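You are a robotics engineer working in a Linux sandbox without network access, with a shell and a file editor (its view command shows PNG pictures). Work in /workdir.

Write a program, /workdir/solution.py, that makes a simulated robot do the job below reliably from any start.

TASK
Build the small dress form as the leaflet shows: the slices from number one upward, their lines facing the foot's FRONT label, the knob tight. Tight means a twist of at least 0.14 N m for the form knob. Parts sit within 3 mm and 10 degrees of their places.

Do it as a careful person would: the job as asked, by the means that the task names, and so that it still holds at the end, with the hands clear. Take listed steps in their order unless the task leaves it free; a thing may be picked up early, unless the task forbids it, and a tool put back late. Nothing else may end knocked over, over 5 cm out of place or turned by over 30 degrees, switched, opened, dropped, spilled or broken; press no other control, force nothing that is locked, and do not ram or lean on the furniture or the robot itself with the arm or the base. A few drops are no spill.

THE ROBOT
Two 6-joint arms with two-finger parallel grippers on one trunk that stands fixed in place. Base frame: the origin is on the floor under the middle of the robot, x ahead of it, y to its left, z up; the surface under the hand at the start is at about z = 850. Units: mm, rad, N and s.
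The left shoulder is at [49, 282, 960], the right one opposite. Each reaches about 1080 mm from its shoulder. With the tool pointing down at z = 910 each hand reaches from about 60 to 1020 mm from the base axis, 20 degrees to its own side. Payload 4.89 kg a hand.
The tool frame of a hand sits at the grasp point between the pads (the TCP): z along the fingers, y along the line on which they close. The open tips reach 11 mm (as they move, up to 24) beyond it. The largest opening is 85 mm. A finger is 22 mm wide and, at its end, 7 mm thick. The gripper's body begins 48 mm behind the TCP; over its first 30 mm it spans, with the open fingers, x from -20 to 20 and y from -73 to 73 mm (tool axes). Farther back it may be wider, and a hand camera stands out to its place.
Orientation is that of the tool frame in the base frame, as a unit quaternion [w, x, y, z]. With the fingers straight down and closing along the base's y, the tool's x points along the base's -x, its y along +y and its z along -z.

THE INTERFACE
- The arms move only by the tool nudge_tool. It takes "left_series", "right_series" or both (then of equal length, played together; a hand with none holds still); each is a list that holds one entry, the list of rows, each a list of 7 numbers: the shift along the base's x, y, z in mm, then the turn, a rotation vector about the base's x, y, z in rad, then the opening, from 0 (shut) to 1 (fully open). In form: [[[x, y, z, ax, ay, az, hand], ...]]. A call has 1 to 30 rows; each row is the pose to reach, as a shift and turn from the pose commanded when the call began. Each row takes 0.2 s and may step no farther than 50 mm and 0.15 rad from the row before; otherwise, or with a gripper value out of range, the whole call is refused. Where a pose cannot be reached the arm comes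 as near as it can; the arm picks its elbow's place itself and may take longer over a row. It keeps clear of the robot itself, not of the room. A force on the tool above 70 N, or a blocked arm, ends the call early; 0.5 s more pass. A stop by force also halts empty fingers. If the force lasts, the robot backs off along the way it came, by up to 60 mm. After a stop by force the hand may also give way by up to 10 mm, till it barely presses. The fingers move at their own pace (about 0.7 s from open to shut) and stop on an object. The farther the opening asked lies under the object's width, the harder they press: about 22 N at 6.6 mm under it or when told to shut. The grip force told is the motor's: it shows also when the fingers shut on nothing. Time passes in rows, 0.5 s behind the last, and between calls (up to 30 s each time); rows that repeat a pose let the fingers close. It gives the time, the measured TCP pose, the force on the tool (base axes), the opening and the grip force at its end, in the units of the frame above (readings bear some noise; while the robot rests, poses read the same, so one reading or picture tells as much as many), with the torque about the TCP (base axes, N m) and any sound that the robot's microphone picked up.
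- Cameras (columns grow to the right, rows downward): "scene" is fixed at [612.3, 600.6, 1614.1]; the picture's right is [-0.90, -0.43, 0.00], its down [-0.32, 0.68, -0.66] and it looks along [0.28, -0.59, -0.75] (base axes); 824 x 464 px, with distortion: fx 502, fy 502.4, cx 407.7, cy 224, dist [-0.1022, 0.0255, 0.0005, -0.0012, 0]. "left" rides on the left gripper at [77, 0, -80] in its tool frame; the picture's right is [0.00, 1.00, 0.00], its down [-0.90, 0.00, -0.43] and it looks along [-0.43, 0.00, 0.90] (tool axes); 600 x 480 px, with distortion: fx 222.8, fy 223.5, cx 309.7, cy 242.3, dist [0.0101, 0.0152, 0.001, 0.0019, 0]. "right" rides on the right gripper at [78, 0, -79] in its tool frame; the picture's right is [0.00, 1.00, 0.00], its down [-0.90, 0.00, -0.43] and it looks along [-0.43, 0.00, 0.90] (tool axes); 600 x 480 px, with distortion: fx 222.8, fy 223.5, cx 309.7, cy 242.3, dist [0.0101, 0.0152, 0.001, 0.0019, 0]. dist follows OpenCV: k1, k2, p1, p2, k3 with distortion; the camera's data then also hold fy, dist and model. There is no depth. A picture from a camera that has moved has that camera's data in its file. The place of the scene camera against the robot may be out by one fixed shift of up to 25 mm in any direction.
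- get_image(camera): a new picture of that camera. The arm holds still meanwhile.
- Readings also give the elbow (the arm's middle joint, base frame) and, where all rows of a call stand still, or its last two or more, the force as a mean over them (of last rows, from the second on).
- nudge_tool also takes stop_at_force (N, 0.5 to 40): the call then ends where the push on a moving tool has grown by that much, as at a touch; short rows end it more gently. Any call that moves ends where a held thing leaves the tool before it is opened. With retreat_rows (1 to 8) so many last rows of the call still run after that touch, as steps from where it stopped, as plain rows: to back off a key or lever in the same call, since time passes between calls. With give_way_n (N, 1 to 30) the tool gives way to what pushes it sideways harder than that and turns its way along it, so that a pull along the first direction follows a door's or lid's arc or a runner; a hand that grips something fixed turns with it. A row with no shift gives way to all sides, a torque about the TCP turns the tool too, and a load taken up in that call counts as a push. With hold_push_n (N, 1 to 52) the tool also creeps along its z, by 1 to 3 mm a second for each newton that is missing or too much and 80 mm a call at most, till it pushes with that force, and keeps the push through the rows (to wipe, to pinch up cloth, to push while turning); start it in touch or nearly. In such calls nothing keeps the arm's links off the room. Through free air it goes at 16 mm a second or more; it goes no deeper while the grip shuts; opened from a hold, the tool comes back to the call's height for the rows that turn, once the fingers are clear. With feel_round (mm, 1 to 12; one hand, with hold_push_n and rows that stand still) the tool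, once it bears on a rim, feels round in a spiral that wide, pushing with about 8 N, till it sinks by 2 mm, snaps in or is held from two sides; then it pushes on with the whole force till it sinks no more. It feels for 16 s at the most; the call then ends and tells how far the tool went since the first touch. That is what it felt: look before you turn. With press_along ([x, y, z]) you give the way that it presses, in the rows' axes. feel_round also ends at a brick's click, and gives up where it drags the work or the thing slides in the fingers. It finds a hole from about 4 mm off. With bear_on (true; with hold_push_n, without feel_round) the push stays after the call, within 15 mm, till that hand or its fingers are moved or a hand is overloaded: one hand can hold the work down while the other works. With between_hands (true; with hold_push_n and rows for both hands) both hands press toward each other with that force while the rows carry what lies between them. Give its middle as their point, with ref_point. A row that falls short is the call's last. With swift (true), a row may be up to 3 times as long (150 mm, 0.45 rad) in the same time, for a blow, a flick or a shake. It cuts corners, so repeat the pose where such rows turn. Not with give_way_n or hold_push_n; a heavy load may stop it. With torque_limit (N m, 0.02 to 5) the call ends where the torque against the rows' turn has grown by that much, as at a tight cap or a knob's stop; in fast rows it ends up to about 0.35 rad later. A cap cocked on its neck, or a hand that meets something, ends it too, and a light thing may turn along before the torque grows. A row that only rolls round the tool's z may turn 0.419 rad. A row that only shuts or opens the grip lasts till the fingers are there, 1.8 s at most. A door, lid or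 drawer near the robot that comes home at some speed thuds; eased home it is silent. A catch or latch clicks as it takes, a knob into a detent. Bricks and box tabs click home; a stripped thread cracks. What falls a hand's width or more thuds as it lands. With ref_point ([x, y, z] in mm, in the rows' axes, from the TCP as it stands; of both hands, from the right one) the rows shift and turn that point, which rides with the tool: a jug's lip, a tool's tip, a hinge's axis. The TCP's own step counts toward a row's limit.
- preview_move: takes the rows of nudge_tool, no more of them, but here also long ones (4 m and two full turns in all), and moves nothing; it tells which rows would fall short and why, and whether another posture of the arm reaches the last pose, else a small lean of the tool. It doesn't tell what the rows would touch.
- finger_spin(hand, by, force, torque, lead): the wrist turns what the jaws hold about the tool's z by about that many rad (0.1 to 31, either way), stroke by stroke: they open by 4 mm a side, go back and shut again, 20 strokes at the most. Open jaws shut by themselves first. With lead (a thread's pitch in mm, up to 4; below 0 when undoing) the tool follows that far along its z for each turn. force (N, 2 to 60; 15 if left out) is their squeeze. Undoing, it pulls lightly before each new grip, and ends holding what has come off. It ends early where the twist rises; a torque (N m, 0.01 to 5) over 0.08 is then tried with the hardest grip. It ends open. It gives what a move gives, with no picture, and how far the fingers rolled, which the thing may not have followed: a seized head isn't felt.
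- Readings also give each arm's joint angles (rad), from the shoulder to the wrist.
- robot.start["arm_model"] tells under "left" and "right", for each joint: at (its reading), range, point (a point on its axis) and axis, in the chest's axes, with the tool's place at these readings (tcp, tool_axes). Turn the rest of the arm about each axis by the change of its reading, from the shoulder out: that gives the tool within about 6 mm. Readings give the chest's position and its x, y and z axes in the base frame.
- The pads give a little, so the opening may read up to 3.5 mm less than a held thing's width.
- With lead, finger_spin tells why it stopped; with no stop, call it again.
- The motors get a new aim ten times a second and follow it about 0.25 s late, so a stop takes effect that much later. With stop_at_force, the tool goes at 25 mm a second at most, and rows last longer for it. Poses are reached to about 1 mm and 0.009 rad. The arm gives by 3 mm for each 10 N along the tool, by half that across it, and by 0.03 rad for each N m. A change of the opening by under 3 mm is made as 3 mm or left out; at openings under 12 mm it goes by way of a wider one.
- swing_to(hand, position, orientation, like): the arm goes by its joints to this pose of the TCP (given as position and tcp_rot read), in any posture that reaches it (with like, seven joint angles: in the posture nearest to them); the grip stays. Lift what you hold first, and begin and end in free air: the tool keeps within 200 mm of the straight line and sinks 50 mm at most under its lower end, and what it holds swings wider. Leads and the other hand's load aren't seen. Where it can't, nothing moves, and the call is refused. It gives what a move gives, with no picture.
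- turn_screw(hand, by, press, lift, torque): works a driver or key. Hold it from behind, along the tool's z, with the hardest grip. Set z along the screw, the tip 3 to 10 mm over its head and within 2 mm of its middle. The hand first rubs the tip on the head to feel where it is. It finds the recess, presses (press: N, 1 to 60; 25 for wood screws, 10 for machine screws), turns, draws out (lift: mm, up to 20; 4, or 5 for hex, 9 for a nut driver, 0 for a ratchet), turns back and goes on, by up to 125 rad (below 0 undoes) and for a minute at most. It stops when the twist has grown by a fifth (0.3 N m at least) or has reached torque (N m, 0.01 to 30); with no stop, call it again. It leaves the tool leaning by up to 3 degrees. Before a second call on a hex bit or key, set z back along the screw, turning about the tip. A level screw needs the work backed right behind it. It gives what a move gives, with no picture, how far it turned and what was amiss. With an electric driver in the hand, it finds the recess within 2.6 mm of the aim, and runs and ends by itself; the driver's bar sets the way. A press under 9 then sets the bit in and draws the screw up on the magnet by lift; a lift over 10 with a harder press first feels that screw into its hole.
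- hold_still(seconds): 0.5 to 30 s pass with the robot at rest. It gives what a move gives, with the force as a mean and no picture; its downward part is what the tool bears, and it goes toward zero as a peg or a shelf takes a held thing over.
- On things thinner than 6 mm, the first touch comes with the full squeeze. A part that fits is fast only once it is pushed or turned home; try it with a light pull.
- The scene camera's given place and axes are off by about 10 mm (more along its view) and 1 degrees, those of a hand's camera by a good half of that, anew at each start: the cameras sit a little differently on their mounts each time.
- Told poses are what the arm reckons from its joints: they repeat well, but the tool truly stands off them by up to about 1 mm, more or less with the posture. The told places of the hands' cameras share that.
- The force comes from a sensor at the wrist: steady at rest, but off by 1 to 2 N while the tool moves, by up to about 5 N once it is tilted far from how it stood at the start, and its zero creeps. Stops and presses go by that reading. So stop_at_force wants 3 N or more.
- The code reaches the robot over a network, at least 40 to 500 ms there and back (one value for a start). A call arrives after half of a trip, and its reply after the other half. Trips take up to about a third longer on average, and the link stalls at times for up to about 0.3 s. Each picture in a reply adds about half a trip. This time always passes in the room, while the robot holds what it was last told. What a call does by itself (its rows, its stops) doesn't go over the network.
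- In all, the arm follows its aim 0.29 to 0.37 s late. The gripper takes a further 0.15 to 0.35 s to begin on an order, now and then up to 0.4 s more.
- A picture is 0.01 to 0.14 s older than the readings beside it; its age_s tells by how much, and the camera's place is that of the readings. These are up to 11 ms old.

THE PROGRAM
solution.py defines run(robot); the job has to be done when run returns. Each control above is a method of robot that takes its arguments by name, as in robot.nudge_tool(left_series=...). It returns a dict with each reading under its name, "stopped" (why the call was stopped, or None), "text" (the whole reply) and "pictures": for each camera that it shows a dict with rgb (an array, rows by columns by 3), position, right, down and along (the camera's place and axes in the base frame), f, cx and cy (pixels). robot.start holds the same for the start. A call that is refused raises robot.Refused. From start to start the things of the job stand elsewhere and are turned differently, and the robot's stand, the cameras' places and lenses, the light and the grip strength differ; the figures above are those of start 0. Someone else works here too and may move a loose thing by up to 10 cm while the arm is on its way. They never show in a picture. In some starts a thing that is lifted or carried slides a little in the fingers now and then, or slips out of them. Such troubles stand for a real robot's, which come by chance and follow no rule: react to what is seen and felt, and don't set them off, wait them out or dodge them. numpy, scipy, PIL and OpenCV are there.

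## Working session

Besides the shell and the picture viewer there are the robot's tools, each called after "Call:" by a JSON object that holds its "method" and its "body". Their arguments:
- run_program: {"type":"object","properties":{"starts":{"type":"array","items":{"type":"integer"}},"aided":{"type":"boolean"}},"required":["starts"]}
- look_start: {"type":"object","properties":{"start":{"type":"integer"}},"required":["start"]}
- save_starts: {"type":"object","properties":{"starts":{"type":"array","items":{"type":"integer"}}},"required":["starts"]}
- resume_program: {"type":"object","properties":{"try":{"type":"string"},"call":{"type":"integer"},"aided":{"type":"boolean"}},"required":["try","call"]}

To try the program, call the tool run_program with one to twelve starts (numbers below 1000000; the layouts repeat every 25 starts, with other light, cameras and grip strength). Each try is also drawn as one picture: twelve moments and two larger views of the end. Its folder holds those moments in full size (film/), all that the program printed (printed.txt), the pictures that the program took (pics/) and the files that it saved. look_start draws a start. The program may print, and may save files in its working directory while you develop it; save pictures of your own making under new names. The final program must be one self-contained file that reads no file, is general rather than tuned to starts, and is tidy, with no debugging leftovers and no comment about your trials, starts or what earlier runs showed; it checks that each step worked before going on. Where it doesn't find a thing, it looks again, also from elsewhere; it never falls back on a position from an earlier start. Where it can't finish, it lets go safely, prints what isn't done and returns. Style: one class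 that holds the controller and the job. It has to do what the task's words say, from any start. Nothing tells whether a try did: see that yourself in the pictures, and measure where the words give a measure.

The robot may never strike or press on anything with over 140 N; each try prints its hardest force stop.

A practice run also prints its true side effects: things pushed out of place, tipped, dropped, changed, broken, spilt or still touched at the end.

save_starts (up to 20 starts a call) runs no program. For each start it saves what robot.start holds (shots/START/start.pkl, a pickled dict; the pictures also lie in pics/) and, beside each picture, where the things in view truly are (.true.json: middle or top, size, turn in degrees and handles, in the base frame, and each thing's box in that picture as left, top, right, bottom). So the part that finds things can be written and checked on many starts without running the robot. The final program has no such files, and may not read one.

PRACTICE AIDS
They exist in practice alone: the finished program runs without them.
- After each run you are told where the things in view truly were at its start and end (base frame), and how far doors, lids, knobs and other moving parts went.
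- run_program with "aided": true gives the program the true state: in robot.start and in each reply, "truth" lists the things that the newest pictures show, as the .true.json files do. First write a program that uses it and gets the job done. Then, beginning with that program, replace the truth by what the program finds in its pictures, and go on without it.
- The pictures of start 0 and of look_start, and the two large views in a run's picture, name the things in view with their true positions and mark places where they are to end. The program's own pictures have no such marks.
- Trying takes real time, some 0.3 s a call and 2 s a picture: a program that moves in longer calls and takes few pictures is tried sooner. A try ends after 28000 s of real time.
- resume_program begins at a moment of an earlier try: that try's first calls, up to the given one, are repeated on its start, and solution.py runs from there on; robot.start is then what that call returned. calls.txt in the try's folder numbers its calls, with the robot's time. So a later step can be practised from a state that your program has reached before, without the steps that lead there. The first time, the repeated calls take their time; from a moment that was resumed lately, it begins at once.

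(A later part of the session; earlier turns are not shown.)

```bash
cd /workdir && sed -n 1,480p src/b_class.py
```

```text
class DressForm:
    """Controls both arms and does the job. Whatever goes wrong raises a RuntimeError."""

    def __init__(self, robot):
        self.robot, self.reading = robot, robot.start
        self.correction = {hand: np.eye(4) for hand in SIDE}    # the true camera in the told camera's frame
        self.offset = {hand: np.zeros(3) for hand in SIDE}      # brings the two arms' reckonings together
        self.mount = {hand: np.linalg.inv(self.measured(hand)) @ self.told_camera(robot.start['pictures'][hand])
                      for hand in SIDE}
        self.shoulder = {hand: np.add(robot.start['arm_model'][hand]['point'][0], robot.start['chest position'])
                         for hand in SIDE}
        self.aim = {hand: self.measured(hand) for hand in SIDE}
        self.opening = {hand: 85.0 for hand in SIDE}
        self.grip = {hand: None for hand in SIDE}
        self.board = pose_of((800, 0, LEVEL))
        self.things, self.built = {}, []                        # poses by name; names of what is on the foot
        self.fixtures, self.obstacles = np.zeros((0, 3)), np.zeros((0, 3))

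    # Moving

    def measured(self, hand):
        w, x, y, z = self.reading[hand + '_tcp_rot']
        return pose_of(self.reading[hand + '_position'] + self.offset[hand], Rotation.from_quat([x, y, z, w]).as_matrix())

    def play(self, hand, poses, **guards):
        """Takes a hand through these poses in one call; tells whether it stopped short."""
        start = self.aim[hand]
        rows = [[*(pose[:3, 3] - start[:3, 3]), *turn_vector(pose[:3, :3] @ start[:3, :3].T), self.opening[hand] / 85]
                for pose in poses]
        self.reading = self.robot.nudge_tool(**{hand + '_series': [np.round(rows, 4).tolist()]}, **guards)
        short = bool(self.reading['stopped']) or 'out of reach' in self.reading['text']
        self.aim[hand] = self.measured(hand) if short else poses[-1]
        if self.grip[hand] and 'the held thing' in (self.reading['stopped'] or ''):
            self.lose(hand)
        return short

    def move(self, hand, goal, step=40.0, **guards):
        """A straight move; tells whether it stopped short."""
        poses = between(self.aim[hand], goal, step) + [goal] * 2
        return any(self.play(hand, poses[first:first + 30], **guards) for first in range(0, len(poses), 30))

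    def rise(self, hand, by, **guards):
        return self.move(hand, shifted(self.aim[hand], by * UP), **guards)

    def trim(self, hand):
        """Takes out most of the small error with which a pose is reached."""
        goal = self.aim[hand]
        for _ in range(3):
            error = (goal - self.measured(hand))[:3, 3] * (1, 1, 0)
            if np.linalg.norm(error) < 0.3:
                break
            self.move(hand, shifted(self.aim[hand], 0.8 * error))

    def open_to(self, hand, width):
        self.opening[hand] = min(width, 85.0)
        self.play(hand, [self.aim[hand]] * 3)

    def travel(self, hand, goal):
        """Takes a hand to a pose by a free way, the other hand having gone aside."""
        if distance(self.aim[OTHER[hand]], self.rest(OTHER[hand])) > 30 and not self.grip[OTHER[hand]]:
            self.go(OTHER[hand], self.rest(OTHER[hand]))
        self.go(hand, goal)

    def go(self, hand, goal):
        for pose in self.route(hand, goal):
            if self.move(hand, pose):
                raise RuntimeError(f'the {hand} arm was held up')
            error = self.measured(hand) @ np.linalg.inv(pose)
            self.aim[hand] = pose_of(pose[:3, 3] + 0.3 * (self.measured(hand) - pose)[:3, 3],
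                                     turn(0.3 * turn_vector(error[:3, :3])) @ pose[:3, :3])

    def rest(self, hand):
        return pose_of((450, 400 * SIDE[hand], TABLE + 300), pointing(180, 0))

    # Keeping clear

    def note(self, poses):
        """Takes in new poses of things (None for one that is gone) and what they stand in the way of."""
        self.things = {name: pose for name, pose in {**self.things, **poses}.items() if pose is not None}
        self.obstacles = np.vstack([self.fixtures] + [apply(pose, CLOUDS[name]) for name, pose in self.things.items()])

    def ground(self, points):
        """The height to keep above: the board, the table round it, and unknown things farther out."""
        x, y, _ = ((points - self.board[:3, 3]) @ self.board[:3, :3]).T
        table = np.where((np.abs(x) > BOARD[0] + 2) | (np.abs(y) > BOARD[1] + 2), TABLE, LEVEL)
        return table + np.maximum(np.clip(4 * (x - BOARD[0] - 115), 0, 400), np.clip(np.abs(y) - BOARD[1] - 60, 0, 150))

    def links(self, hand, tool, roll=2.95):
        """Points along the wrist and the forearm for a tool pose, or None if it is out of reach."""
        axis, side, shoulder = tool[:3, 2], SIDE[hand], self.shoulder[hand]
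        wrist = tool[:3, 3] - 242 * axis
        x, y, _ = wrist - shoulder
        if np.hypot(x, y) < 250 or axis[2] > -0.15:
            return None
        heading = np.arctan2(y, x) + side * np.arcsin(134 / np.hypot(x, y))
        ahead, across = np.array([np.cos(heading), np.sin(heading), 0]), np.array([-np.sin(heading), np.cos(heading), 0])
        normal = np.cross(axis, across)
        normal /= np.linalg.norm(normal)
        knuckle = wrist - 100 * normal
        end = knuckle + side * 127 * across
        out, up = (end - shoulder) @ ahead, (end - shoulder)[2]
        span = np.hypot(out, up)
        if not 200 < span < 809 or -tool[:3, 0] @ normal < np.cos(roll):
            return None
        slope = np.arctan2(up, out) - np.arccos((392 ** 2 + span ** 2 - 425 ** 2) / (2 * 392 * span))
        forearm = np.cos(slope) * ahead + np.sin(slope) * UP
        joints = [wrist + 50 * axis, wrist - 20 * axis, knuckle, end, end - 100 * forearm, end - 200 * forearm]
        return np.vstack([joints, (np.array(joints[1:]) + joints[:-1]) / 2])

    def clearance(self, hand, tool, width, grip=None):
        """How far the arm, the hand and what it holds stay from everything; below 0 if out of reach."""
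        links = self.links(hand, tool)
        if links is None:
            return -1.0
        boxes = hand_boxes(width)
        rim = apply(tool, corners(boxes))
        tall = self.obstacles[self.obstacles[:, 2] > links[:, 2].min() - 80]
        gaps = [box_gap((self.obstacles - tool[:3, 3]) @ tool[:3, :3], boxes), (rim[:, 2] - self.ground(rim)).min(),
                cdist(links, tall).min(initial=100) - 55, (links[:, 2] - self.ground(links)).min() - 55]
        if grip:
            pose, points = tool @ np.linalg.inv(grip.pose), CLOUDS[grip.name]
            box = np.array([[points.min(0), points.max(0)]])
            rim = apply(pose, corners(box))
            gaps += [box_gap((self.obstacles - pose[:3, 3]) @ pose[:3, :3], box), (rim[:, 2] - self.ground(rim)).min()]
        return min(gaps)

    def gap(self, hand, tool):
        """The clearance of a hand as it is now, were it at this pose."""
        grip = self.grip[hand]
        return self.clearance(hand, tool, grip.width if grip else max(self.opening[hand], self.reading[hand + '_width']), grip)

    def free_way(self, hand, poses):
        """Whether straight moves through these poses keep clear; near its ends a way may pass closer."""
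        ends = [(max(self.gap(hand, pose), 0) - 2, pose) for pose in (poses[0], poses[-1])]
        steps = [pose for start, end in zip(poses, poses[1:]) for pose in between(start, end, 14, 0.08)]
        return all(self.gap(hand, pose) > np.clip(min(gap + 0.15 * distance(pose, end) for gap, end in ends), -0.5, 18)
                   for pose in steps[::4] + steps)

    def route(self, hand, goal):
        """Poses by which a hand gets to a goal: straight, by way of a greater height, or by a detour."""
        start = self.aim[hand]
        for height in max(start[2, 3], goal[2, 3]) + np.array([-1000, 0, 50, 110]):
            way = [shifted(pose, (height - pose[2, 3]) * UP) for pose in (start, goal) if height - pose[2, 3] > 5]
            if self.free_way(hand, [start, *way, goal]):
                return way + [goal]
        chance, trees = np.random.default_rng(0), ([[start]], [[goal]])
        for count in range(1500):
            near = trees[count % 2][chance.integers(len(trees[count % 2]))][-1]
            pose = pose_of(near[:3, 3] + chance.normal((-40, 20 * SIDE[hand], 20), 70),
                           turn(chance.normal(0, (0.15, 0.15, 0.8))) @ near[:3, :3])
            if pose[2, 3] < LEVEL + HOVER + 20 or pose[2, 2] > -0.45 or self.gap(hand, pose) < 25:
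                continue
            ways = []
            for tree in trees:
                nearest = sorted(tree, key=lambda way: distance(way[-1], pose) - 60 * np.sum(way[-1][:3, :3] * pose[:3, :3]))
                ways += [way + [pose] for way in islice((way for way in nearest[:3] if self.free_way(hand, [way[-1], pose])), 1)]
                tree += [way for way in ways[-1:] if way[0] is tree[0][0]]
            if len(ways) == 2:
                left, way = ways[0] + ways[1][-2::-1], []
                while len(left) > 1:
                    left = left[next(i for i in range(len(left) - 1, 0, -1) if i == 1 or self.free_way(hand, [left[0], left[i]])):]
                    way.append(left[0])
                return way
        raise RuntimeError(f'the {hand} hand finds no free way')

    # Seeing

    @staticmethod
    def told_camera(picture):
        u, _, v = np.linalg.svd(np.column_stack([picture['right'], picture['down'], picture['along']]))
        return pose_of(picture['position'], u @ v)

    def placed(self, view):
        told = shifted(view.told, self.offset[view.hand])
        view.camera, view.tool = told @ self.correction[view.hand], told @ np.linalg.inv(self.mount[view.hand])
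        return view

    def view_of(self, hand, picture, width):
        """A picture with its camera's true place and a mask of what the hand itself doesn't hide."""
        view = self.placed(SimpleNamespace(
            hand=hand, told=self.told_camera(picture), focal=np.array([picture['f'], picture['fy']]),
            centre=np.array([picture['cx'], picture['cy']]) - 0.5, dist=np.array(picture['dist'], float),
            image=cv2.GaussianBlur(picture['rgb'].astype(np.float32), (0, 0), 0.7)))
        view.free = np.zeros(view.image.shape[:2], np.uint8)
        view.free[4:-4, 4:-4] = 1
        for box in hand_boxes(width)[:7]:
            hide(view, apply(view.tool, corners(box[None])))
        view.white = board_colour(view)
        return view

    def look(self, hand):
        picture = self.robot.get_image(camera=hand)['pictures'][hand]
        return self.view_of(hand, picture, self.grip[hand].width if self.grip[hand] else self.reading[hand + '_width'])

    def look_from(self, hand, eye, heading, lean):
        """A view with the camera at this place, as a list that is empty if the hand can't get there."""
        rotation = pointing(heading, lean)
        goal = pose_of(eye - rotation @ self.mount[hand][:3, 3], rotation)
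        if self.clearance(hand, goal, 85) < 20:
            return []
        if self.opening[hand] < 85:
            self.open_to(hand, 85)
        self.travel(hand, goal)
        return [self.look(hand)]

    def look_round(self, point, away=200, count=3):
        """Views of a point from different sides."""
        hand = 'left' if point[1] > self.board[1, 3] else 'right'
        views, eyes = [], []
        for lean, heading in product((50, 0, 25), (90, 180, 45, 270, 135, 225)):
            rotation = pointing(-SIDE[hand] * heading, lean)
            eye = point - away * rotation @ self.mount[hand][:3, 2]
            if len(views) < count and all(np.linalg.norm(eye - other) > 0.45 * away for other in eyes):
                views += self.look_from(hand, eye, -SIDE[hand] * heading, lean)
                eyes = [view.camera[:3, 3] for view in views]
        return views

    def sweep(self, plan):
        """Views of the board from both hands; the plan gives x, y and z from its middle, heading and lean."""
        return [view for hand, side in SIDE.items() for x, y, z, heading, lean in plan
                for view in self.look_from(hand, apply(self.board, (x, side * y, z)), -side * heading, lean)]

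    def calibrate(self, marks):
        """Finds how each camera truly sits on its hand, and how the two arms' reckonings differ,
        from slots that were seen from several places."""
        middles = {mark.name: np.median([m.place for m in marks if m.name == mark.name], axis=0) for mark in marks}
        marks = [mark for mark in marks if np.linalg.norm(mark.place - middles[mark.name]) < 25]
        if min(sum(mark.view.hand == hand for mark in marks) for hand in SIDE) < 12:
            raise RuntimeError('too few parts are in sight')
        by_view = {}
        for mark in marks:
            by_view.setdefault(id(mark.view), []).append(mark)
        guess = np.concatenate([np.zeros(14), *middles.values()])
        spread = np.r_[np.tile([6, 6, 6, 0.015, 0.015, 0.015], 2), 2, 2, np.full(3 * len(middles), 40)]

        def misses(values):
            self.correction = {hand: pose_of(v[:3], turn(v[3:])) for hand, v in zip(SIDE, values[:12].reshape(2, 6))}
            self.offset = {hand: side * np.append(values[12:14], 0) / 2 for hand, side in SIDE.items()}
            places = dict(zip(middles, values[14:].reshape(-1, 3)))
            errors = [0.3 * (values - guess) / spread,
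                      [2 * (place[2] - PARTS[name][3] - LEVEL) for name, place in places.items() if name.startswith('slice')]]
            for group in by_view.values():
                view = self.placed(group[0].view)
                errors.append((project(view, [places[m.name] for m in group]) - [m.pixel for m in group]).ravel())
            return np.concatenate(errors)

        values = guess
        for scale in (3.0, 0.4):
            values = least_squares(misses, values, loss='cauchy', f_scale=scale, x_scale=spread, max_nfev=25).x
        misses(values)
        self.aim = {hand: shifted(aim, self.offset[hand]) for hand, aim in self.aim.items()}

    def survey(self):
        """Finds the board and the parts, and calibrates the cameras on them."""
        views = self.sweep([(-100, 200, 340, 180, -12)])
        self.board = find_board(views, self.board[:3, 3])
        views += self.sweep(SURVEY)
        seen = [(view, view.camera, find_slotted(view)) for view in views]
        self.calibrate([mark for view, _, sightings in seen for mark in slot_marks(view, sightings)])
        sightings = [(score, name, self.placed(view).camera @ np.linalg.inv(camera) @ pose)
                     for view, camera, found in seen for score, name, pose in found]
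        self.board = find_board([self.placed(view) for view in views], self.board[:3, 3])
        self.take_stock(sightings, views)
        self.note_fixtures()

    def take_stock(self, sightings, views):
        """Notes afresh where all loose things are."""
        loose = [name for name in SHAPES if name not in self.built and not (name == 'foot' and self.built)]
        self.note({**dict.fromkeys(loose), **settle([sighting for sighting in sightings if sighting[1] in loose], views)})
        for name in [name for name in loose if name not in self.things]:
            self.recognise(name, views)

    def note_fixtures(self):
        """Notes the board's edges and the two rests under the pole as things to keep clear of."""
        edge = np.arange(-BOARD[1], BOARD[1], 6)
        fixtures = [apply(self.board, np.column_stack([0 * edge + x, edge, 0 * edge])) for x in (-BOARD[0], BOARD[0])]
        if 'pole' in self.things and lowest('pole', self.things['pole']) > LEVEL + 6:
            rests = [np.vstack([rectangle(20, 6, z - 5), rectangle(20, 6, z + 5)]) for z in (54, 210)]
            fixtures.append(apply(self.things['pole'], filled(rests)) - 10 * UP)
        self.fixtures = np.vstack(fixtures)
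        self.note({})

    def recognise(self, name, views):
        """Looks for one thing in these views, where no other thing lies; tells whether it is there."""
        if name == 'pole':
            score, _, pose = max(find_pole(views, self.board[:3, 3]), key=lambda sighting: sighting[0])
            self.note({name: pose if score > 0.47 else None})
            return name in self.things
        sightings = [sighting for view in views for find in (find_slotted, find_by_colour)
                     for sighting in find(view, name)]
        others = [middle_of(other, pose) for other, pose in self.things.items() if other not in (name, 'pole')]
        sightings = [sighting for sighting in sightings
                     if all(np.linalg.norm((middle_of(name, sighting[2]) - other)[:2]) > 20 for other in others)]
        self.note({name: settle(sightings, views).get(name)})
        return name in self.things

    def find(self, name):
        """Looks for a thing where it last was, then all over the table."""
        last = self.things.get(name)
        if last is not None and self.recognise(name, self.look_round(middle_of(name, last), 240)):
            return
        if not self.recognise(name, self.sweep(SEARCH)):
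            raise RuntimeError(f'the {name} is nowhere to be seen')
        self.recognise(name, self.look_round(middle_of(name, self.things[name])))

    # Planning

    def seat(self, name):
        """Where a part belongs on the foot."""
        order = [*STACK, 'knob']
        height = -SOCKET_DEPTH if name == 'pole' else sum(PARTS[part][3] for part in order[:order.index(name) + 1])
        return self.things['foot'] @ pose_of(height * UP)

    def hover(self, name, seat):
        """The pose above its seat from which a part is lowered."""
        return shifted(seat, (SOCKET_DEPTH + 12 if name == 'pole' else self.seat('pole')[2, 3] + POLE_LENGTH + 6 - lowest(name, seat)) * UP)

    def room(self, hand, grip, pose, heights=(0, 12, 28, HOVER)):
        """The least clearance of an open hand that comes down on a part at this pose."""
        least = 30.0
        for height in heights:
            least = min(least, self.clearance(hand, shifted(pose @ grip.pose, height * UP), grip.opening))
            if least < 1:
                break
        return least

    def fittings(self, name, pose):
        """Every hand, grip and seat by which a part that lies so can be put on the form, the best first."""
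        seats = [self.seat(name)] + [self.seat(name) @ HALF_TURN] * (not name.startswith('slice'))
        ways = []
        for hand, grip, seat in product(SIDE, grips_for(name, pose), seats):
            toward = (seat @ grip.pose)[:3, 2]
            heading = np.degrees(np.arctan2(toward[1], toward[0])) * -SIDE[hand]
            if name == 'knob':
                seat, cost = seat @ flat_pose((0, 0, 0), np.radians(KNOB_HEADING - heading)), abs(grip.lean + 42) / 5
                fits = hand == 'right' and grip.lean < -30 and (seat @ grip.pose)[2, 2] < -0.6
            elif name == 'pole':
                fits, cost = True, 0
            else:
                fits, cost = toward[2] < -0.3 and (seat @ grip.pose)[2, 0] > 0.7 and 0 < heading < 135, abs(grip.lean - 55) / 5 + abs(heading - 75) / 30
            top = self.hover(name, seat) @ grip.pose
            if fits and all(self.links(hand, tool, 2.8) is not None for tool in (top, backed(top))):
                room = min(self.room(hand, grip, seat, (0, (top - seat @ grip.pose)[2, 3])), 8)
                if room > 1.5:
                    ways.append(SimpleNamespace(hand=hand, grip=grip, goal=seat, cost=cost - room / 2, final=True))
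        return ways

    def effort(self, way, pose):
        """How awkward it is to take a part at this pose in some way; infinite if there is no room for it."""
        tool, side = pose @ way.grip.pose, SIDE[way.hand]
        across = max(0, -side * (tool[1, 3] - self.board[1, 3]))
        if way.final and across > 160 or self.links(way.hand, tool, 2.8) is None:
            return np.inf
        room = self.room(way.hand, way.grip, pose)
        strain = across / 40 + 2 * max(0, side * tool[1, 2]) - tool[1, 1]
        return way.cost + way.grip.cost - min(room, 6) / 2 + strain if room > 1.5 else np.inf

    def easiest(self, ways, pose):
        efforts = np.array([self.effort(way, pose) for way in ways])
        return [ways[i] for i in efforts.argsort() if efforts[i] < np.inf]

    def staging(self, name):
        """A way to bring a part to a free spot from which it can go on the form, or None."""
        pose = self.things[name]
        takes = self.easiest([SimpleNamespace(hand=hand, grip=grip, cost=abs(grip.lean - 20) / 20, final=False)
                              for hand, grip in product(SIDE, grips_for(name, pose))], pose)[:60]
        onward = sorted(self.fittings(name, np.eye(4)), key=lambda way: way.cost + way.grip.cost) if takes else []
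        onward = [way for way in onward if way.grip.cost < onward[0].grip.cost + 1]
        self.note({name: None})
        found = next((SimpleNamespace(**vars(way), goal=goal) for goal in self.spots(name, pose)
                      if any(self.effort(way, goal) < np.inf for way in onward)
                      for way in takes if self.effort(way, goal) < np.inf), None)
        self.note({name: pose})
        return found

    def plan(self, name):
        """The next way to handle something so that this part gets on the form: the part itself, straight
        there or by way of a free spot, or else a neighbour that is in the way."""
        pose = self.things[name]
        if name in REVERSIBLE and pose[:3, 2] @ (1, -0.5 * np.sign(pose[1, 3] - self.board[1, 3]), -2) > 0:
            self.note({name: (pose := pose @ pose_of(-PARTS[name][3] * UP, turn((np.pi, 0, 0))))})
        for way in self.easiest(self.fittings(name, pose), pose):
            return way
        gaps = {other: cdist(apply(pose, CLOUDS[name]), apply(place, CLOUDS[other])).min()
                for other, place in self.things.items() if other not in ('foot', 'pole', *self.built)}
        for other in sorted(gaps, key=gaps.get):
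            if gaps[other] < 30 and (way := self.staging(other)):
                return way
        raise RuntimeError(f'the {name} lies where no hand can take it')

    def spots(self, name, pose):
        """Free places on the board for a part, upright; those near it and near the robot first."""
        length, _, _, height = PARTS[name][:4]
        places = [apply(self.board, (x, y, height)) for x in range(-75, 76, 30) for y in range(-360, 361, 40)]
        near = self.obstacles[self.obstacles[:, 2] > LEVEL + 2, :2]
        places = [place for place in places if cdist([place[:2]], near).min() > length + 14]
        places.sort(key=lambda place: np.linalg.norm(place - pose[:3, 3]) + 2 * place[0])
        return [flat_pose(place, yaw_of(self.things['foot']) + np.radians(swing))
                for swings in ((0,), (30, -30, 60, -60, 90), (120, -120, 180)) for place in places for swing in swings]

    # Handling

    def lose(self, hand):
        grip, self.grip[hand] = self.grip[hand], None
        self.open_to(hand, grip.opening)
        raise RuntimeError(f'the {grip.name} slipped out of the fingers')

    def pick(self, hand, grip):
        """Takes a part and lifts it; tells whether it was still where it was thought to be."""
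        name = grip.name
        self.opening[hand] = grip.opening
        self.travel(hand, shifted(self.things[name] @ grip.pose, HOVER * UP))
        view = self.look(hand)
        pose, share = fit(SHAPES[name], self.things[name], [view], (3, 3, 0.05, 0.005, 0.005, 0.05), (6, 4, 3, 2, 1.5))
        if share < 0.45 or distance(pose, self.things[name]) > 6 or facing(name, pose, [view]) < 0:
            return False
        self.note({name: pose})
        self.move(hand, shifted(pose @ grip.pose, 25 * UP))
        if self.move(hand, pose @ grip.pose, stop_at_force=6):
            if self.aim[hand][2, 3] > (pose @ grip.pose)[2, 3] + 2.5:
                raise RuntimeError(f'the fingers met something beside the {name}')
            self.rise(hand, 1.5)
        self.open_to(hand, 0)
        if not grip.width - 5.5 < self.reading[hand + '_width'] < grip.width + 3:
            self.open_to(hand, grip.opening)
            raise RuntimeError(f'the fingers missed the {name}')
        held = np.linalg.inv(self.measured(hand)) @ pose
        held[1, 3] = np.linalg.inv(grip.pose)[1, 3]
        self.grip[hand] = SimpleNamespace(**{**vars(grip), 'pose': np.linalg.inv(held), 'source': pose})
        self.note({name: None})
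        self.rise(hand, HOVER)
        return True

    def check_load(self, hand, views):
        """Measures how the held part sits in the fingers; it may have slid or tipped in them."""
        grip, view = self.grip[hand], next(view for view in views if view.hand == hand)
        if self.reading[hand + '_width'] < grip.width / 2:
            self.lose(hand)
        shape, guess = SHAPES[grip.name], view.tool @ np.linalg.inv(grip.pose)
        pose, share = fit(shape, guess, views, (0.2, 0.2, 0.2, 0.004, 0.004, 0.02))
        for pitches, play, enough in (([0], 0.004, 0.85), ((-0.4, -0.2, 0.2, 0.4), 0.1, 0.6)):
            if share < enough:
                starts = [scan(shape, [guess @ pose_of(-sink * UP, turn(pitch * grip.pose[:3, 1]))], view, 25)
                          for sink, pitch in product((0, 5), pitches)]
                fits = [fit(shape, start, views, (3, 3, 3, play, play, 0.04)) for start in starts]
                pose, share = best_of([(pose, share + 0.06)] + fits)
        if share < 0.5:
            raise RuntimeError(f'the {grip.name} has shifted in the fingers')
        grip.pose = np.linalg.inv(pose) @ view.tool
        return pose

    def let_go(self, hand, pose):
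        """Opens the fingers on a part that now rests at this pose, and draws the hand back."""
        grip, self.grip[hand] = self.grip[hand], None
        self.open_to(hand, grip.opening)
        self.note({grip.name: pose})
        self.rise(hand, 4)
        self.move(hand, self.aim[hand] @ pose_of((0, 0, -60)))

    def set_down(self, hand, goal):
        """Puts the held part down on the board."""
        grip = self.grip[hand]
        self.travel(hand, shifted(goal @ grip.pose, HOVER * UP))
        self.check_load(hand, [self.look(hand)])
        self.move(hand, shifted(goal @ grip.pose, 12 * UP))
        self.move(hand, shifted(goal @ grip.pose, -2 * UP), step=2, stop_at_force=4)
        self.grip[hand] = None
        self.open_to(hand, grip.opening)
        self.note({grip.name: goal})
        self.rise(hand, HOVER)

    def fetch(self, name):
        """Gets a part into a hand in such a way that it can go on the form; gives that way."""
        for _ in range(6):
            if name not in self.things:
                self.find(name)
                continue
            way = self.plan(name)
            if not self.pick(way.hand, way.grip):
```

```bash
cd /workdir && sed -n 470,640p src/b_class.py; echo ------; cat src/z_dev.py; echo -----; cat src/x1.py; cat mk.sh lg.sh st.py
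```

```text
        self.note({grip.name: goal})
        self.rise(hand, HOVER)

    def fetch(self, name):
        """Gets a part into a hand in such a way that it can go on the form; gives that way."""
        for _ in range(6):
            if name not in self.things:
                self.find(name)
                continue
            way = self.plan(name)
            if not self.pick(way.hand, way.grip):
                self.find(way.grip.name)
            elif way.final:
                return way
            else:
                self.set_down(way.hand, way.goal)
        raise RuntimeError(f'the {name} could not be taken')

    # Building

    def insert_pole(self, way):
        """Stands the pole in the socket, steered by both hands' cameras."""
        hand, grip = way.hand, self.grip[way.hand]
        half = np.linalg.inv(self.seat('pole')) @ way.goal
        self.travel(hand, shifted(self.hover('pole', way.goal) @ grip.pose, 5 * UP))
        rotation = pointing(-SIDE[OTHER[hand]] * 90, 70)
        eye = self.things['foot'][:3, 3] + 30 * UP - 220 * rotation @ self.mount[OTHER[hand]][:3, 2]
        self.opening[OTHER[hand]] = 85
        self.go(OTHER[hand], pose_of(eye - rotation @ self.mount[OTHER[hand]][:3, 3], rotation))
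        for feel in FEELS:
            views = [self.look(hand), self.look(OTHER[hand])]
            pole = self.check_load(hand, views)
            for view in views:
                hide(view, apply(pole, CLOUDS['pole']))
            foot, share = fit(SHAPES['foot'], self.things['foot'], views, (3, 3, 0.01, 0.001, 0.001, 0.01))
            if share < 0.35:
                raise RuntimeError('the foot has moved')
            self.note({'foot': flat_pose(foot[:3, 3], yaw_of(foot))})
            seat = self.seat('pole') @ half
            entry = self.hover('pole', seat) @ pose_of((*feel, 0)) @ grip.pose
            self.move(hand, entry)
            self.trim(hand)
            if not self.rise(hand, -20, step=3, stop_at_force=5):
                self.lower(hand, seat)
                return self.let_go(hand, seat)
            self.move(hand, entry)
        raise RuntimeError('the pole would not go into the socket')

    def lower(self, hand, seat):
        """Lowers the held part along the pole's axis till it bears on its seat."""
        goal = seat @ self.grip[hand].pose
        if self.aim[hand][2, 3] > goal[2, 3] + 6:
            self.move(hand, shifted(goal, 5 * UP), stop_at_force=12)
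        self.move(hand, shifted(goal, -4 * UP), step=1.5, stop_at_force=5)

    def check_pole(self, views):
        """Measures where the top of the pole is; the pole has some play in its socket."""
        upright, last = self.seat('pole'), self.built[-1]
        height = self.seat(last)[2, 3] - upright[2, 3]
        shape = pole_shape(max(height, 120))
        if height > 190:
            shape = [own + [points + height * UP for points in part] for own, part in zip(shape, SHAPES[last])]
        guesses = [upright @ pose_of(rotation=turn((x, y, 0))) for x, y in product((-0.012, 0, 0.012), repeat=2)]
        pose, share = best_of(fit(shape, guess, views, (0.5, 0.5, 0.01, 0.01, 0.01, 0.02), (3, 2, 1.5, 1.5)) for guess in guesses)
        if share < 0.35:
            raise RuntimeError('the form has moved')
        self.note({'pole': pose})
        return apply(pose, (POLE_LENGTH - 8) * UP)

    def sight_top(self, hand, hover):
        """Looks at the top of the pole and at the held part from two sides, ending before the pose
        from which the part is lowered. Gives that pose, put right over the pole's top."""
        front, views = backed(hover @ self.grip[hand].pose), []
        asides = [swung(front, hover[:3, 3], SIDE[hand] * angle) for angle in (1.1, -1.1, 0.7, -0.7)]
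        for tool in [tool for tool in asides if self.gap(hand, tool) > 10][:1] + [front]:
            self.travel(hand, tool)
            views.append(self.look(hand))
            hide(views[-1], apply(self.check_load(hand, views[-1:]), CLOUDS[self.grip[hand].name]))
        return shifted(hover, np.append((self.check_pole(views) - hover[:3, 3])[:2], 0))

    def thread(self, way):
        """Puts the held part over the pole and lowers it to its seat."""
        hand, grip, name, seat = way.hand, self.grip[way.hand], way.grip.name, way.goal
        for feel in FEELS:
            entry = self.sight_top(hand, self.hover(name, seat)) @ pose_of((*feel, 0)) @ grip.pose
            self.move(hand, backed(entry, PARTS[name][0] + 12))
            if not self.move(hand, entry, stop_at_force=4):
                if not self.rise(hand, -23, step=3, stop_at_force=5):
                    break
                self.move(hand, entry)
            self.move(hand, backed(self.aim[hand]))
        else:
            raise RuntimeError(f'the {name} would not go over the pole')
        self.lower(hand, seat)
        self.let_go(hand, seat)
        if not self.is_seated(name, [self.look(hand)]):
            raise RuntimeError(f'the {name} is not on its seat')

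    def is_seated(self, name, views):
        """Whether the views show this part, and not the one before it, on top of what is built."""
        before = self.built[-1] if len(self.built) > 1 else 'foot'
        for view in views:
            hide(view, apply(self.things['pole'], np.vstack(pole_shape(self.seat(name)[2, 3] - self.seat('pole')[2, 3])[0])))
        return likeness(name, self.seat(name), views) > max(likeness(before, self.things[before], views), 0.2)

    def start_knob(self, way):
        """Sets the knob on the stud, over which it sinks a little once it is well centred."""
        hand, grip, views = way.hand, self.grip[way.hand], []
        hover = self.hover('knob', way.goal)
        for angle in (-STROKE, 0):
            self.travel(hand, swung(shifted(hover, 3 * UP) @ grip.pose, hover[:3, 3], angle))
            views.append(self.look(hand))
            hide(views[-1], apply(self.check_load(hand, views[-1:]), CLOUDS['knob']))
        entry = shifted(hover, np.append((self.check_pole(views) - hover[:3, 3])[:2], -3)) @ grip.pose
        for ahead, aside in ((0, 0), (1.2, 0), (-1.2, 0), (0, 1), (0, -1), (2.4, 0), (-2.4, 0), (1.2, 1), (-1.2, -1), (1.2, -1), (-1.2, 1)):
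            self.move(hand, backed(entry, ahead) @ pose_of((0, aside, 0)))
            self.trim(hand)
            self.rise(hand, -10, step=1, stop_at_force=4)
            if self.measured(hand)[2, 3] < entry[2, 3] - 5.5:
                return
            self.rise(hand, entry[2, 3] - self.aim[hand][2, 3])
        raise RuntimeError('the knob would not go onto the stud')

    def add(self, name):
        way = self.fetch(name)
        if name == 'pole':
            self.insert_pole(way)
        else:
            self.thread(way)
        self.built.append(name)

    def recover(self, name):
        """After a mishap with this part: frees the hands and looks again where everything is."""
        for hand in SIDE:
            if self.grip[hand]:
                self.set_down(hand, self.grip[hand].source)
            elif self.aim[hand][2, 3] < LEVEL + HOVER:
                self.rise(hand, HOVER)
        if name in STACK:
            self.note({name: None})
            if self.is_seated(name, self.look_round(self.seat(name)[:3, 3], count=2)):
                self.note({name: self.seat(name)})
                self.built.append(name)
                return
        views = self.sweep(SURVEY + SEARCH[:1])
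        for view, part in product(views, self.built):
            hide(view, apply(self.things[part], CLOUDS[part]))
        self.take_stock([sighting for view in views for sighting in find_slotted(view)], views)

    def build(self):
        self.survey()
        order, mishaps = ['pole', *STACK], 0
        while len(self.built) < len(order):
            name = order[len(self.built)]
            try:
                self.add(name)
            except RuntimeError as mishap:
                print(mishap)
                mishaps += 1
                if mishaps > 3:
                    raise
                self.recover(name)
        for hand in SIDE:
            self.go(hand, self.rest(hand))


def run(robot):
    DressForm(robot).build()
------


# ---- development only ----
import sys, pickle, time, traceback, base64, zlib
np.set_printoptions(suppress=True, precision=1, linewidth=250)
LOG = open('log.txt', 'w'); CROPS = []; CALLS = [0]
def log(*a): print(*a, file=LOG, flush=True)
class Proxy:
    def __init__(s, r): s.r = r; s.start = r.start; s.Refused = r.Refused
    def __getattr__(s, n):
        def call(**k):
            r = getattr(s.r, n)(**k); CALLS[0] += 1
            if n == 'get_image': log(f'  #{CALLS[0]} pic', k['camera']); return r
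            f = sys._getframe(1); who = []
            while f and len(who) < 3:
                if f.f_code.co_name not in ('play', 'move', '<genexpr>', 'wrapped', '_l', '_p'): who.append(f.f_code.co_name)
                f = f.f_back
            extra = ' | '.join(l for l in r['text'].split('\n') if l and not l.startswith(('left_', 'right_', 'time_s', 'chest', 'hardest', 'stops so')) and 'joints allow' not in l)
            for h in SIDE:
                if h + '_series' in k or n != 'nudge_tool':
                    log(f'  #{CALLS[0]} {r["time_s"]:.0f}s', '<'.join(who), h[0], np.array(r[h + '_position']), 'F', np.array(r.get(h + '_mean force', r[h + '_force'])), 'T', np.round(r[h + '_ft_torque'], 2).tolist(), 'w', r[h + '_width'], extra[:260])
            return r
        return call
_fit = fit
def crop(shape, pose, views, label):
    for v in views:
        px = contour(v, shape, pose)[1]; ok = sample(v.free, px) > 0; q = px[ok] if ok.any() else px
        c = (q.min(0) + q.max(0)) / 2; z = min(5, 200 / (np.ptp(q, axis=0).max() + 20))
        M = np.array([[z, 0, 100 - z * c[0]], [0, z, 100 - z * c[1]]])
        im = cv2.warpAffine(v.image, M, (200, 200), flags=cv2.INTER_CUBIC).clip(0, 255).astype(np.uint8)
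        for p in q: im[tuple(np.clip((M @ [*p, 1]).round().astype(int), 0, 199)[::-1])] = (0, 255, 0)
        cv2.putText(im, f'{CALLS[0]} {label}', (2, 12), 0, 0.45, (255, 0, 0), 1); CROPS.append(im)
FITS = []
def fit(shape, pose, views, *a, **k):
    out = _fit(shape, pose, views, *a, **k); who = sys._getframe(1).f_code.co_name
    FITS.append((out, shape, views)); del FITS[:-40]
    if who in ('pick', 'insert_pole', 'centre_form'):
        log(f'    fit {who} {out[1]:.2f} at', out[0][:3, 3], 'moved', out[0][:3, 3] - pose[:3, 3]); crop(shape, out[0], views, f'{who[-4:]} {out[1]:.2f}')
    return out
def _told(who, pose):
    for out, shape, views in FITS:
        if out[0] is pose: crop(shape, pose, views, f'{who} {out[1]:.2f}'); return round(float(out[1]), 2)
_load, _pole, _like = DressForm.check_load, DressForm.check_pole, likeness
def _l(s, hand, views):
    guess = next(v for v in views if v.hand == hand).tool @ np.linalg.inv(s.grip[hand].pose)
    try: p = _load(s, hand, views)
    except RuntimeError:
        if s.grip[hand]: crop(SHAPES[s.grip[hand].name], guess, views, 'LOAD?')
        raise
    log('    load', _told('load', p), p[:3, 3], 'moved', (p - guess)[:3, 3], 'turn', np.degrees(turn_vector(p[:3, :3] @ guess[:3, :3].T))); return p
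def _p(s, views):
    t = _pole(s, views); log('    top', _told('top', s.things['pole']), t, 'off', (t - s.things['foot'][:3, 3])[:2]); return t
def likeness(name, pose, views):
    r = _like(name, pose, views); log(f'    like {name} {r:.2f}', FITS[-1][0][0][:3, 3]); return r
DressForm.check_load, DressForm.check_pole = _l, _p
def _wrap(name, after=None):
    inner = getattr(DressForm, name)
    def wrapped(self, *a, **k):
        if name in ('add', 'recover'):
            pickle.dump({k: v for k, v in vars(self).items() if k not in ('robot', 'reading', 'obstacles')}, open(f'state_{CALLS[0]}.pkl', 'wb'))
        if name != 'plan': log(f'== {name}', *[x for x in a if isinstance(x, str)], f'#{CALLS[0]} real {time.time() - T0:.0f}s')
        try: out = inner(self, *a, **k)
        except RuntimeError as e:
            if not hasattr(e, 'told'): e.told = 1; log('!! TROUBLE', e, f'#{CALLS[0]}')
            raise
        if after: after(self, out, *a)
        return out
    setattr(DressForm, name, wrapped)
def _show(n, p): return f'{n} {middle_of(n, p)} yaw {np.degrees(yaw_of(p)):.0f} tilt {np.degrees(tilt_of(p)):.0f}'
_wrap('add'); _wrap('recover', lambda s, o, n: log('  stock', *['\n   ' + _show(n, p) for n, p in s.things.items() if n not in s.built])); _wrap('find', lambda s, o, n: log('  found', _show(n, s.things[n]) if n in s.things else None))
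_wrap('survey', lambda s, o: log('board', s.board[:3, 3], 'offset', s.offset, *['\n   ' + _show(n, p) for n, p in s.things.items()]))
_wrap('plan', lambda s, w, n: log('  plan', w.grip.name, w.hand, 'lean', w.grip.lean, 'open', w.grip.opening, 'final' if w.final else f'stage {w.goal[:3, 3]}'))
STATE = None
def run(robot):
    global T0
    T0 = time.time(); job = object.__new__(DressForm) if STATE else DressForm(Proxy(robot))
    job.robot, job.reading = Proxy(robot), robot.start
    try:
        if STATE:
            vars(job).update(pickle.loads(zlib.decompress(base64.b64decode(STATE[1])))); CALLS[0] = STATE[0]; job.note({})
            DressForm.survey = lambda s: None
        main(job)
    except Exception:
        log(traceback.format_exc()); print(traceback.format_exc()[-400:])
    finally:
        ims = CROPS + [np.zeros((200, 200, 3), np.uint8)] * (-len(CROPS) % 10)
        if ims: cv2.imwrite('fits.png', np.vstack([np.hstack(ims[i:i + 10]) for i in range(0, len(ims), 10)])[..., ::-1])
        print('calls', CALLS[0], 'real', round(time.time() - T0), 'built', len(job.built))
def main(job): job.build()
-----
def dump(job): pickle.dump({k: v for k, v in vars(job).items() if k not in ('robot', 'reading', 'obstacles')}, open(f'state_{CALLS[0]}.pkl', 'wb'))
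def main(job):
    job.note({k:job.seat(k) for k in job.built[1:]})
    way=job.fetch('knob'); h=way.hand
    job.start_knob(way); grip=job.grip[h]; job.grip[h]=None
    knob=job.measured(h)@np.linalg.inv(grip.pose); axis=job.things['foot'][:3,3]
    log('knob',knob[:3,3],'tcp in knob',grip.pose[:3,3])
    start=job.aim[h]
    def tz():
        T=np.array(job.reading[h+'_ft_torque']); R=job.measured(h)[:3,:3]; return np.round(np.r_[T@R,T[2]],2).tolist()
    def see():
        v=job.look(h); g=pose_of((*axis[:2],knob[2,3])); p,sh=fit(SHAPES['knob'],g,[v],(.2,.2,3,.004,.004,.01),(6,4,3,2,1.5)); crop(SHAPES['knob'],p,[v],'knob'); log('   KNOB',p[:3,3],round(sh,2)); return p
    for k in range(20):
        job.opening[h]=0
        poses=[start]+[swung(start,axis,-a) for a in np.linspace(0,STROKE,12)[1:]]
        job.play(h,poses+poses[-1:]*2,torque_limit=0.15); a=tz()
        end=job.aim[h]; job.open_to(h,40); b=tz()
        log('   STROKE',k,a,b)
        if k%4==0: knob=see()
        start=shifted(start,-0.25*UP)
        if k==0: start=shifted(start,np.append((axis-knob[:3,3])[:2],0))
        job.play(h,[swung(start,axis,-a) for a in np.linspace(STROKE,0,12)]+[start])
    job.kstart=start; job.knob=see()
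    dump(job)
#!/bin/bash
# mk.sh [extra files]: assemble solution.py
cd /workdir; cat src/a_head.py src/b_class.py "$@" > solution.py
#!/bin/bash
# lg.sh dir from to
awk -v a=$2 -v b=$3 '{ if (match($0,/^  #[0-9]+/)) n=substr($0,4,RLENGTH-3)+0; if (n>=a && n<=b) print }' runs/$1/log.txt | sed -e 's/stopped in row \([0-9]*\) ([a-z]* hand): the force.*/STOP\1/' -e 's/<add<build//; s/<fetch<add//; s/<travel//; s/  */ /g' | grep -v ' pic ' | if [ -z "$4" ]; then sed 's/ T \[[^]]*\]//'; else cat; fi | cut -c1-200
# st.py runs/DIR/state_N.pkl  -> prints a snippet that restores this state
import sys,zlib,base64,re
n=int(re.findall(r'state_(\d+)',sys.argv[1])[0])
print(f"STATE = ({n}, {base64.b64encode(zlib.compress(open(sys.argv[1],'rb').read()))!r})")
```

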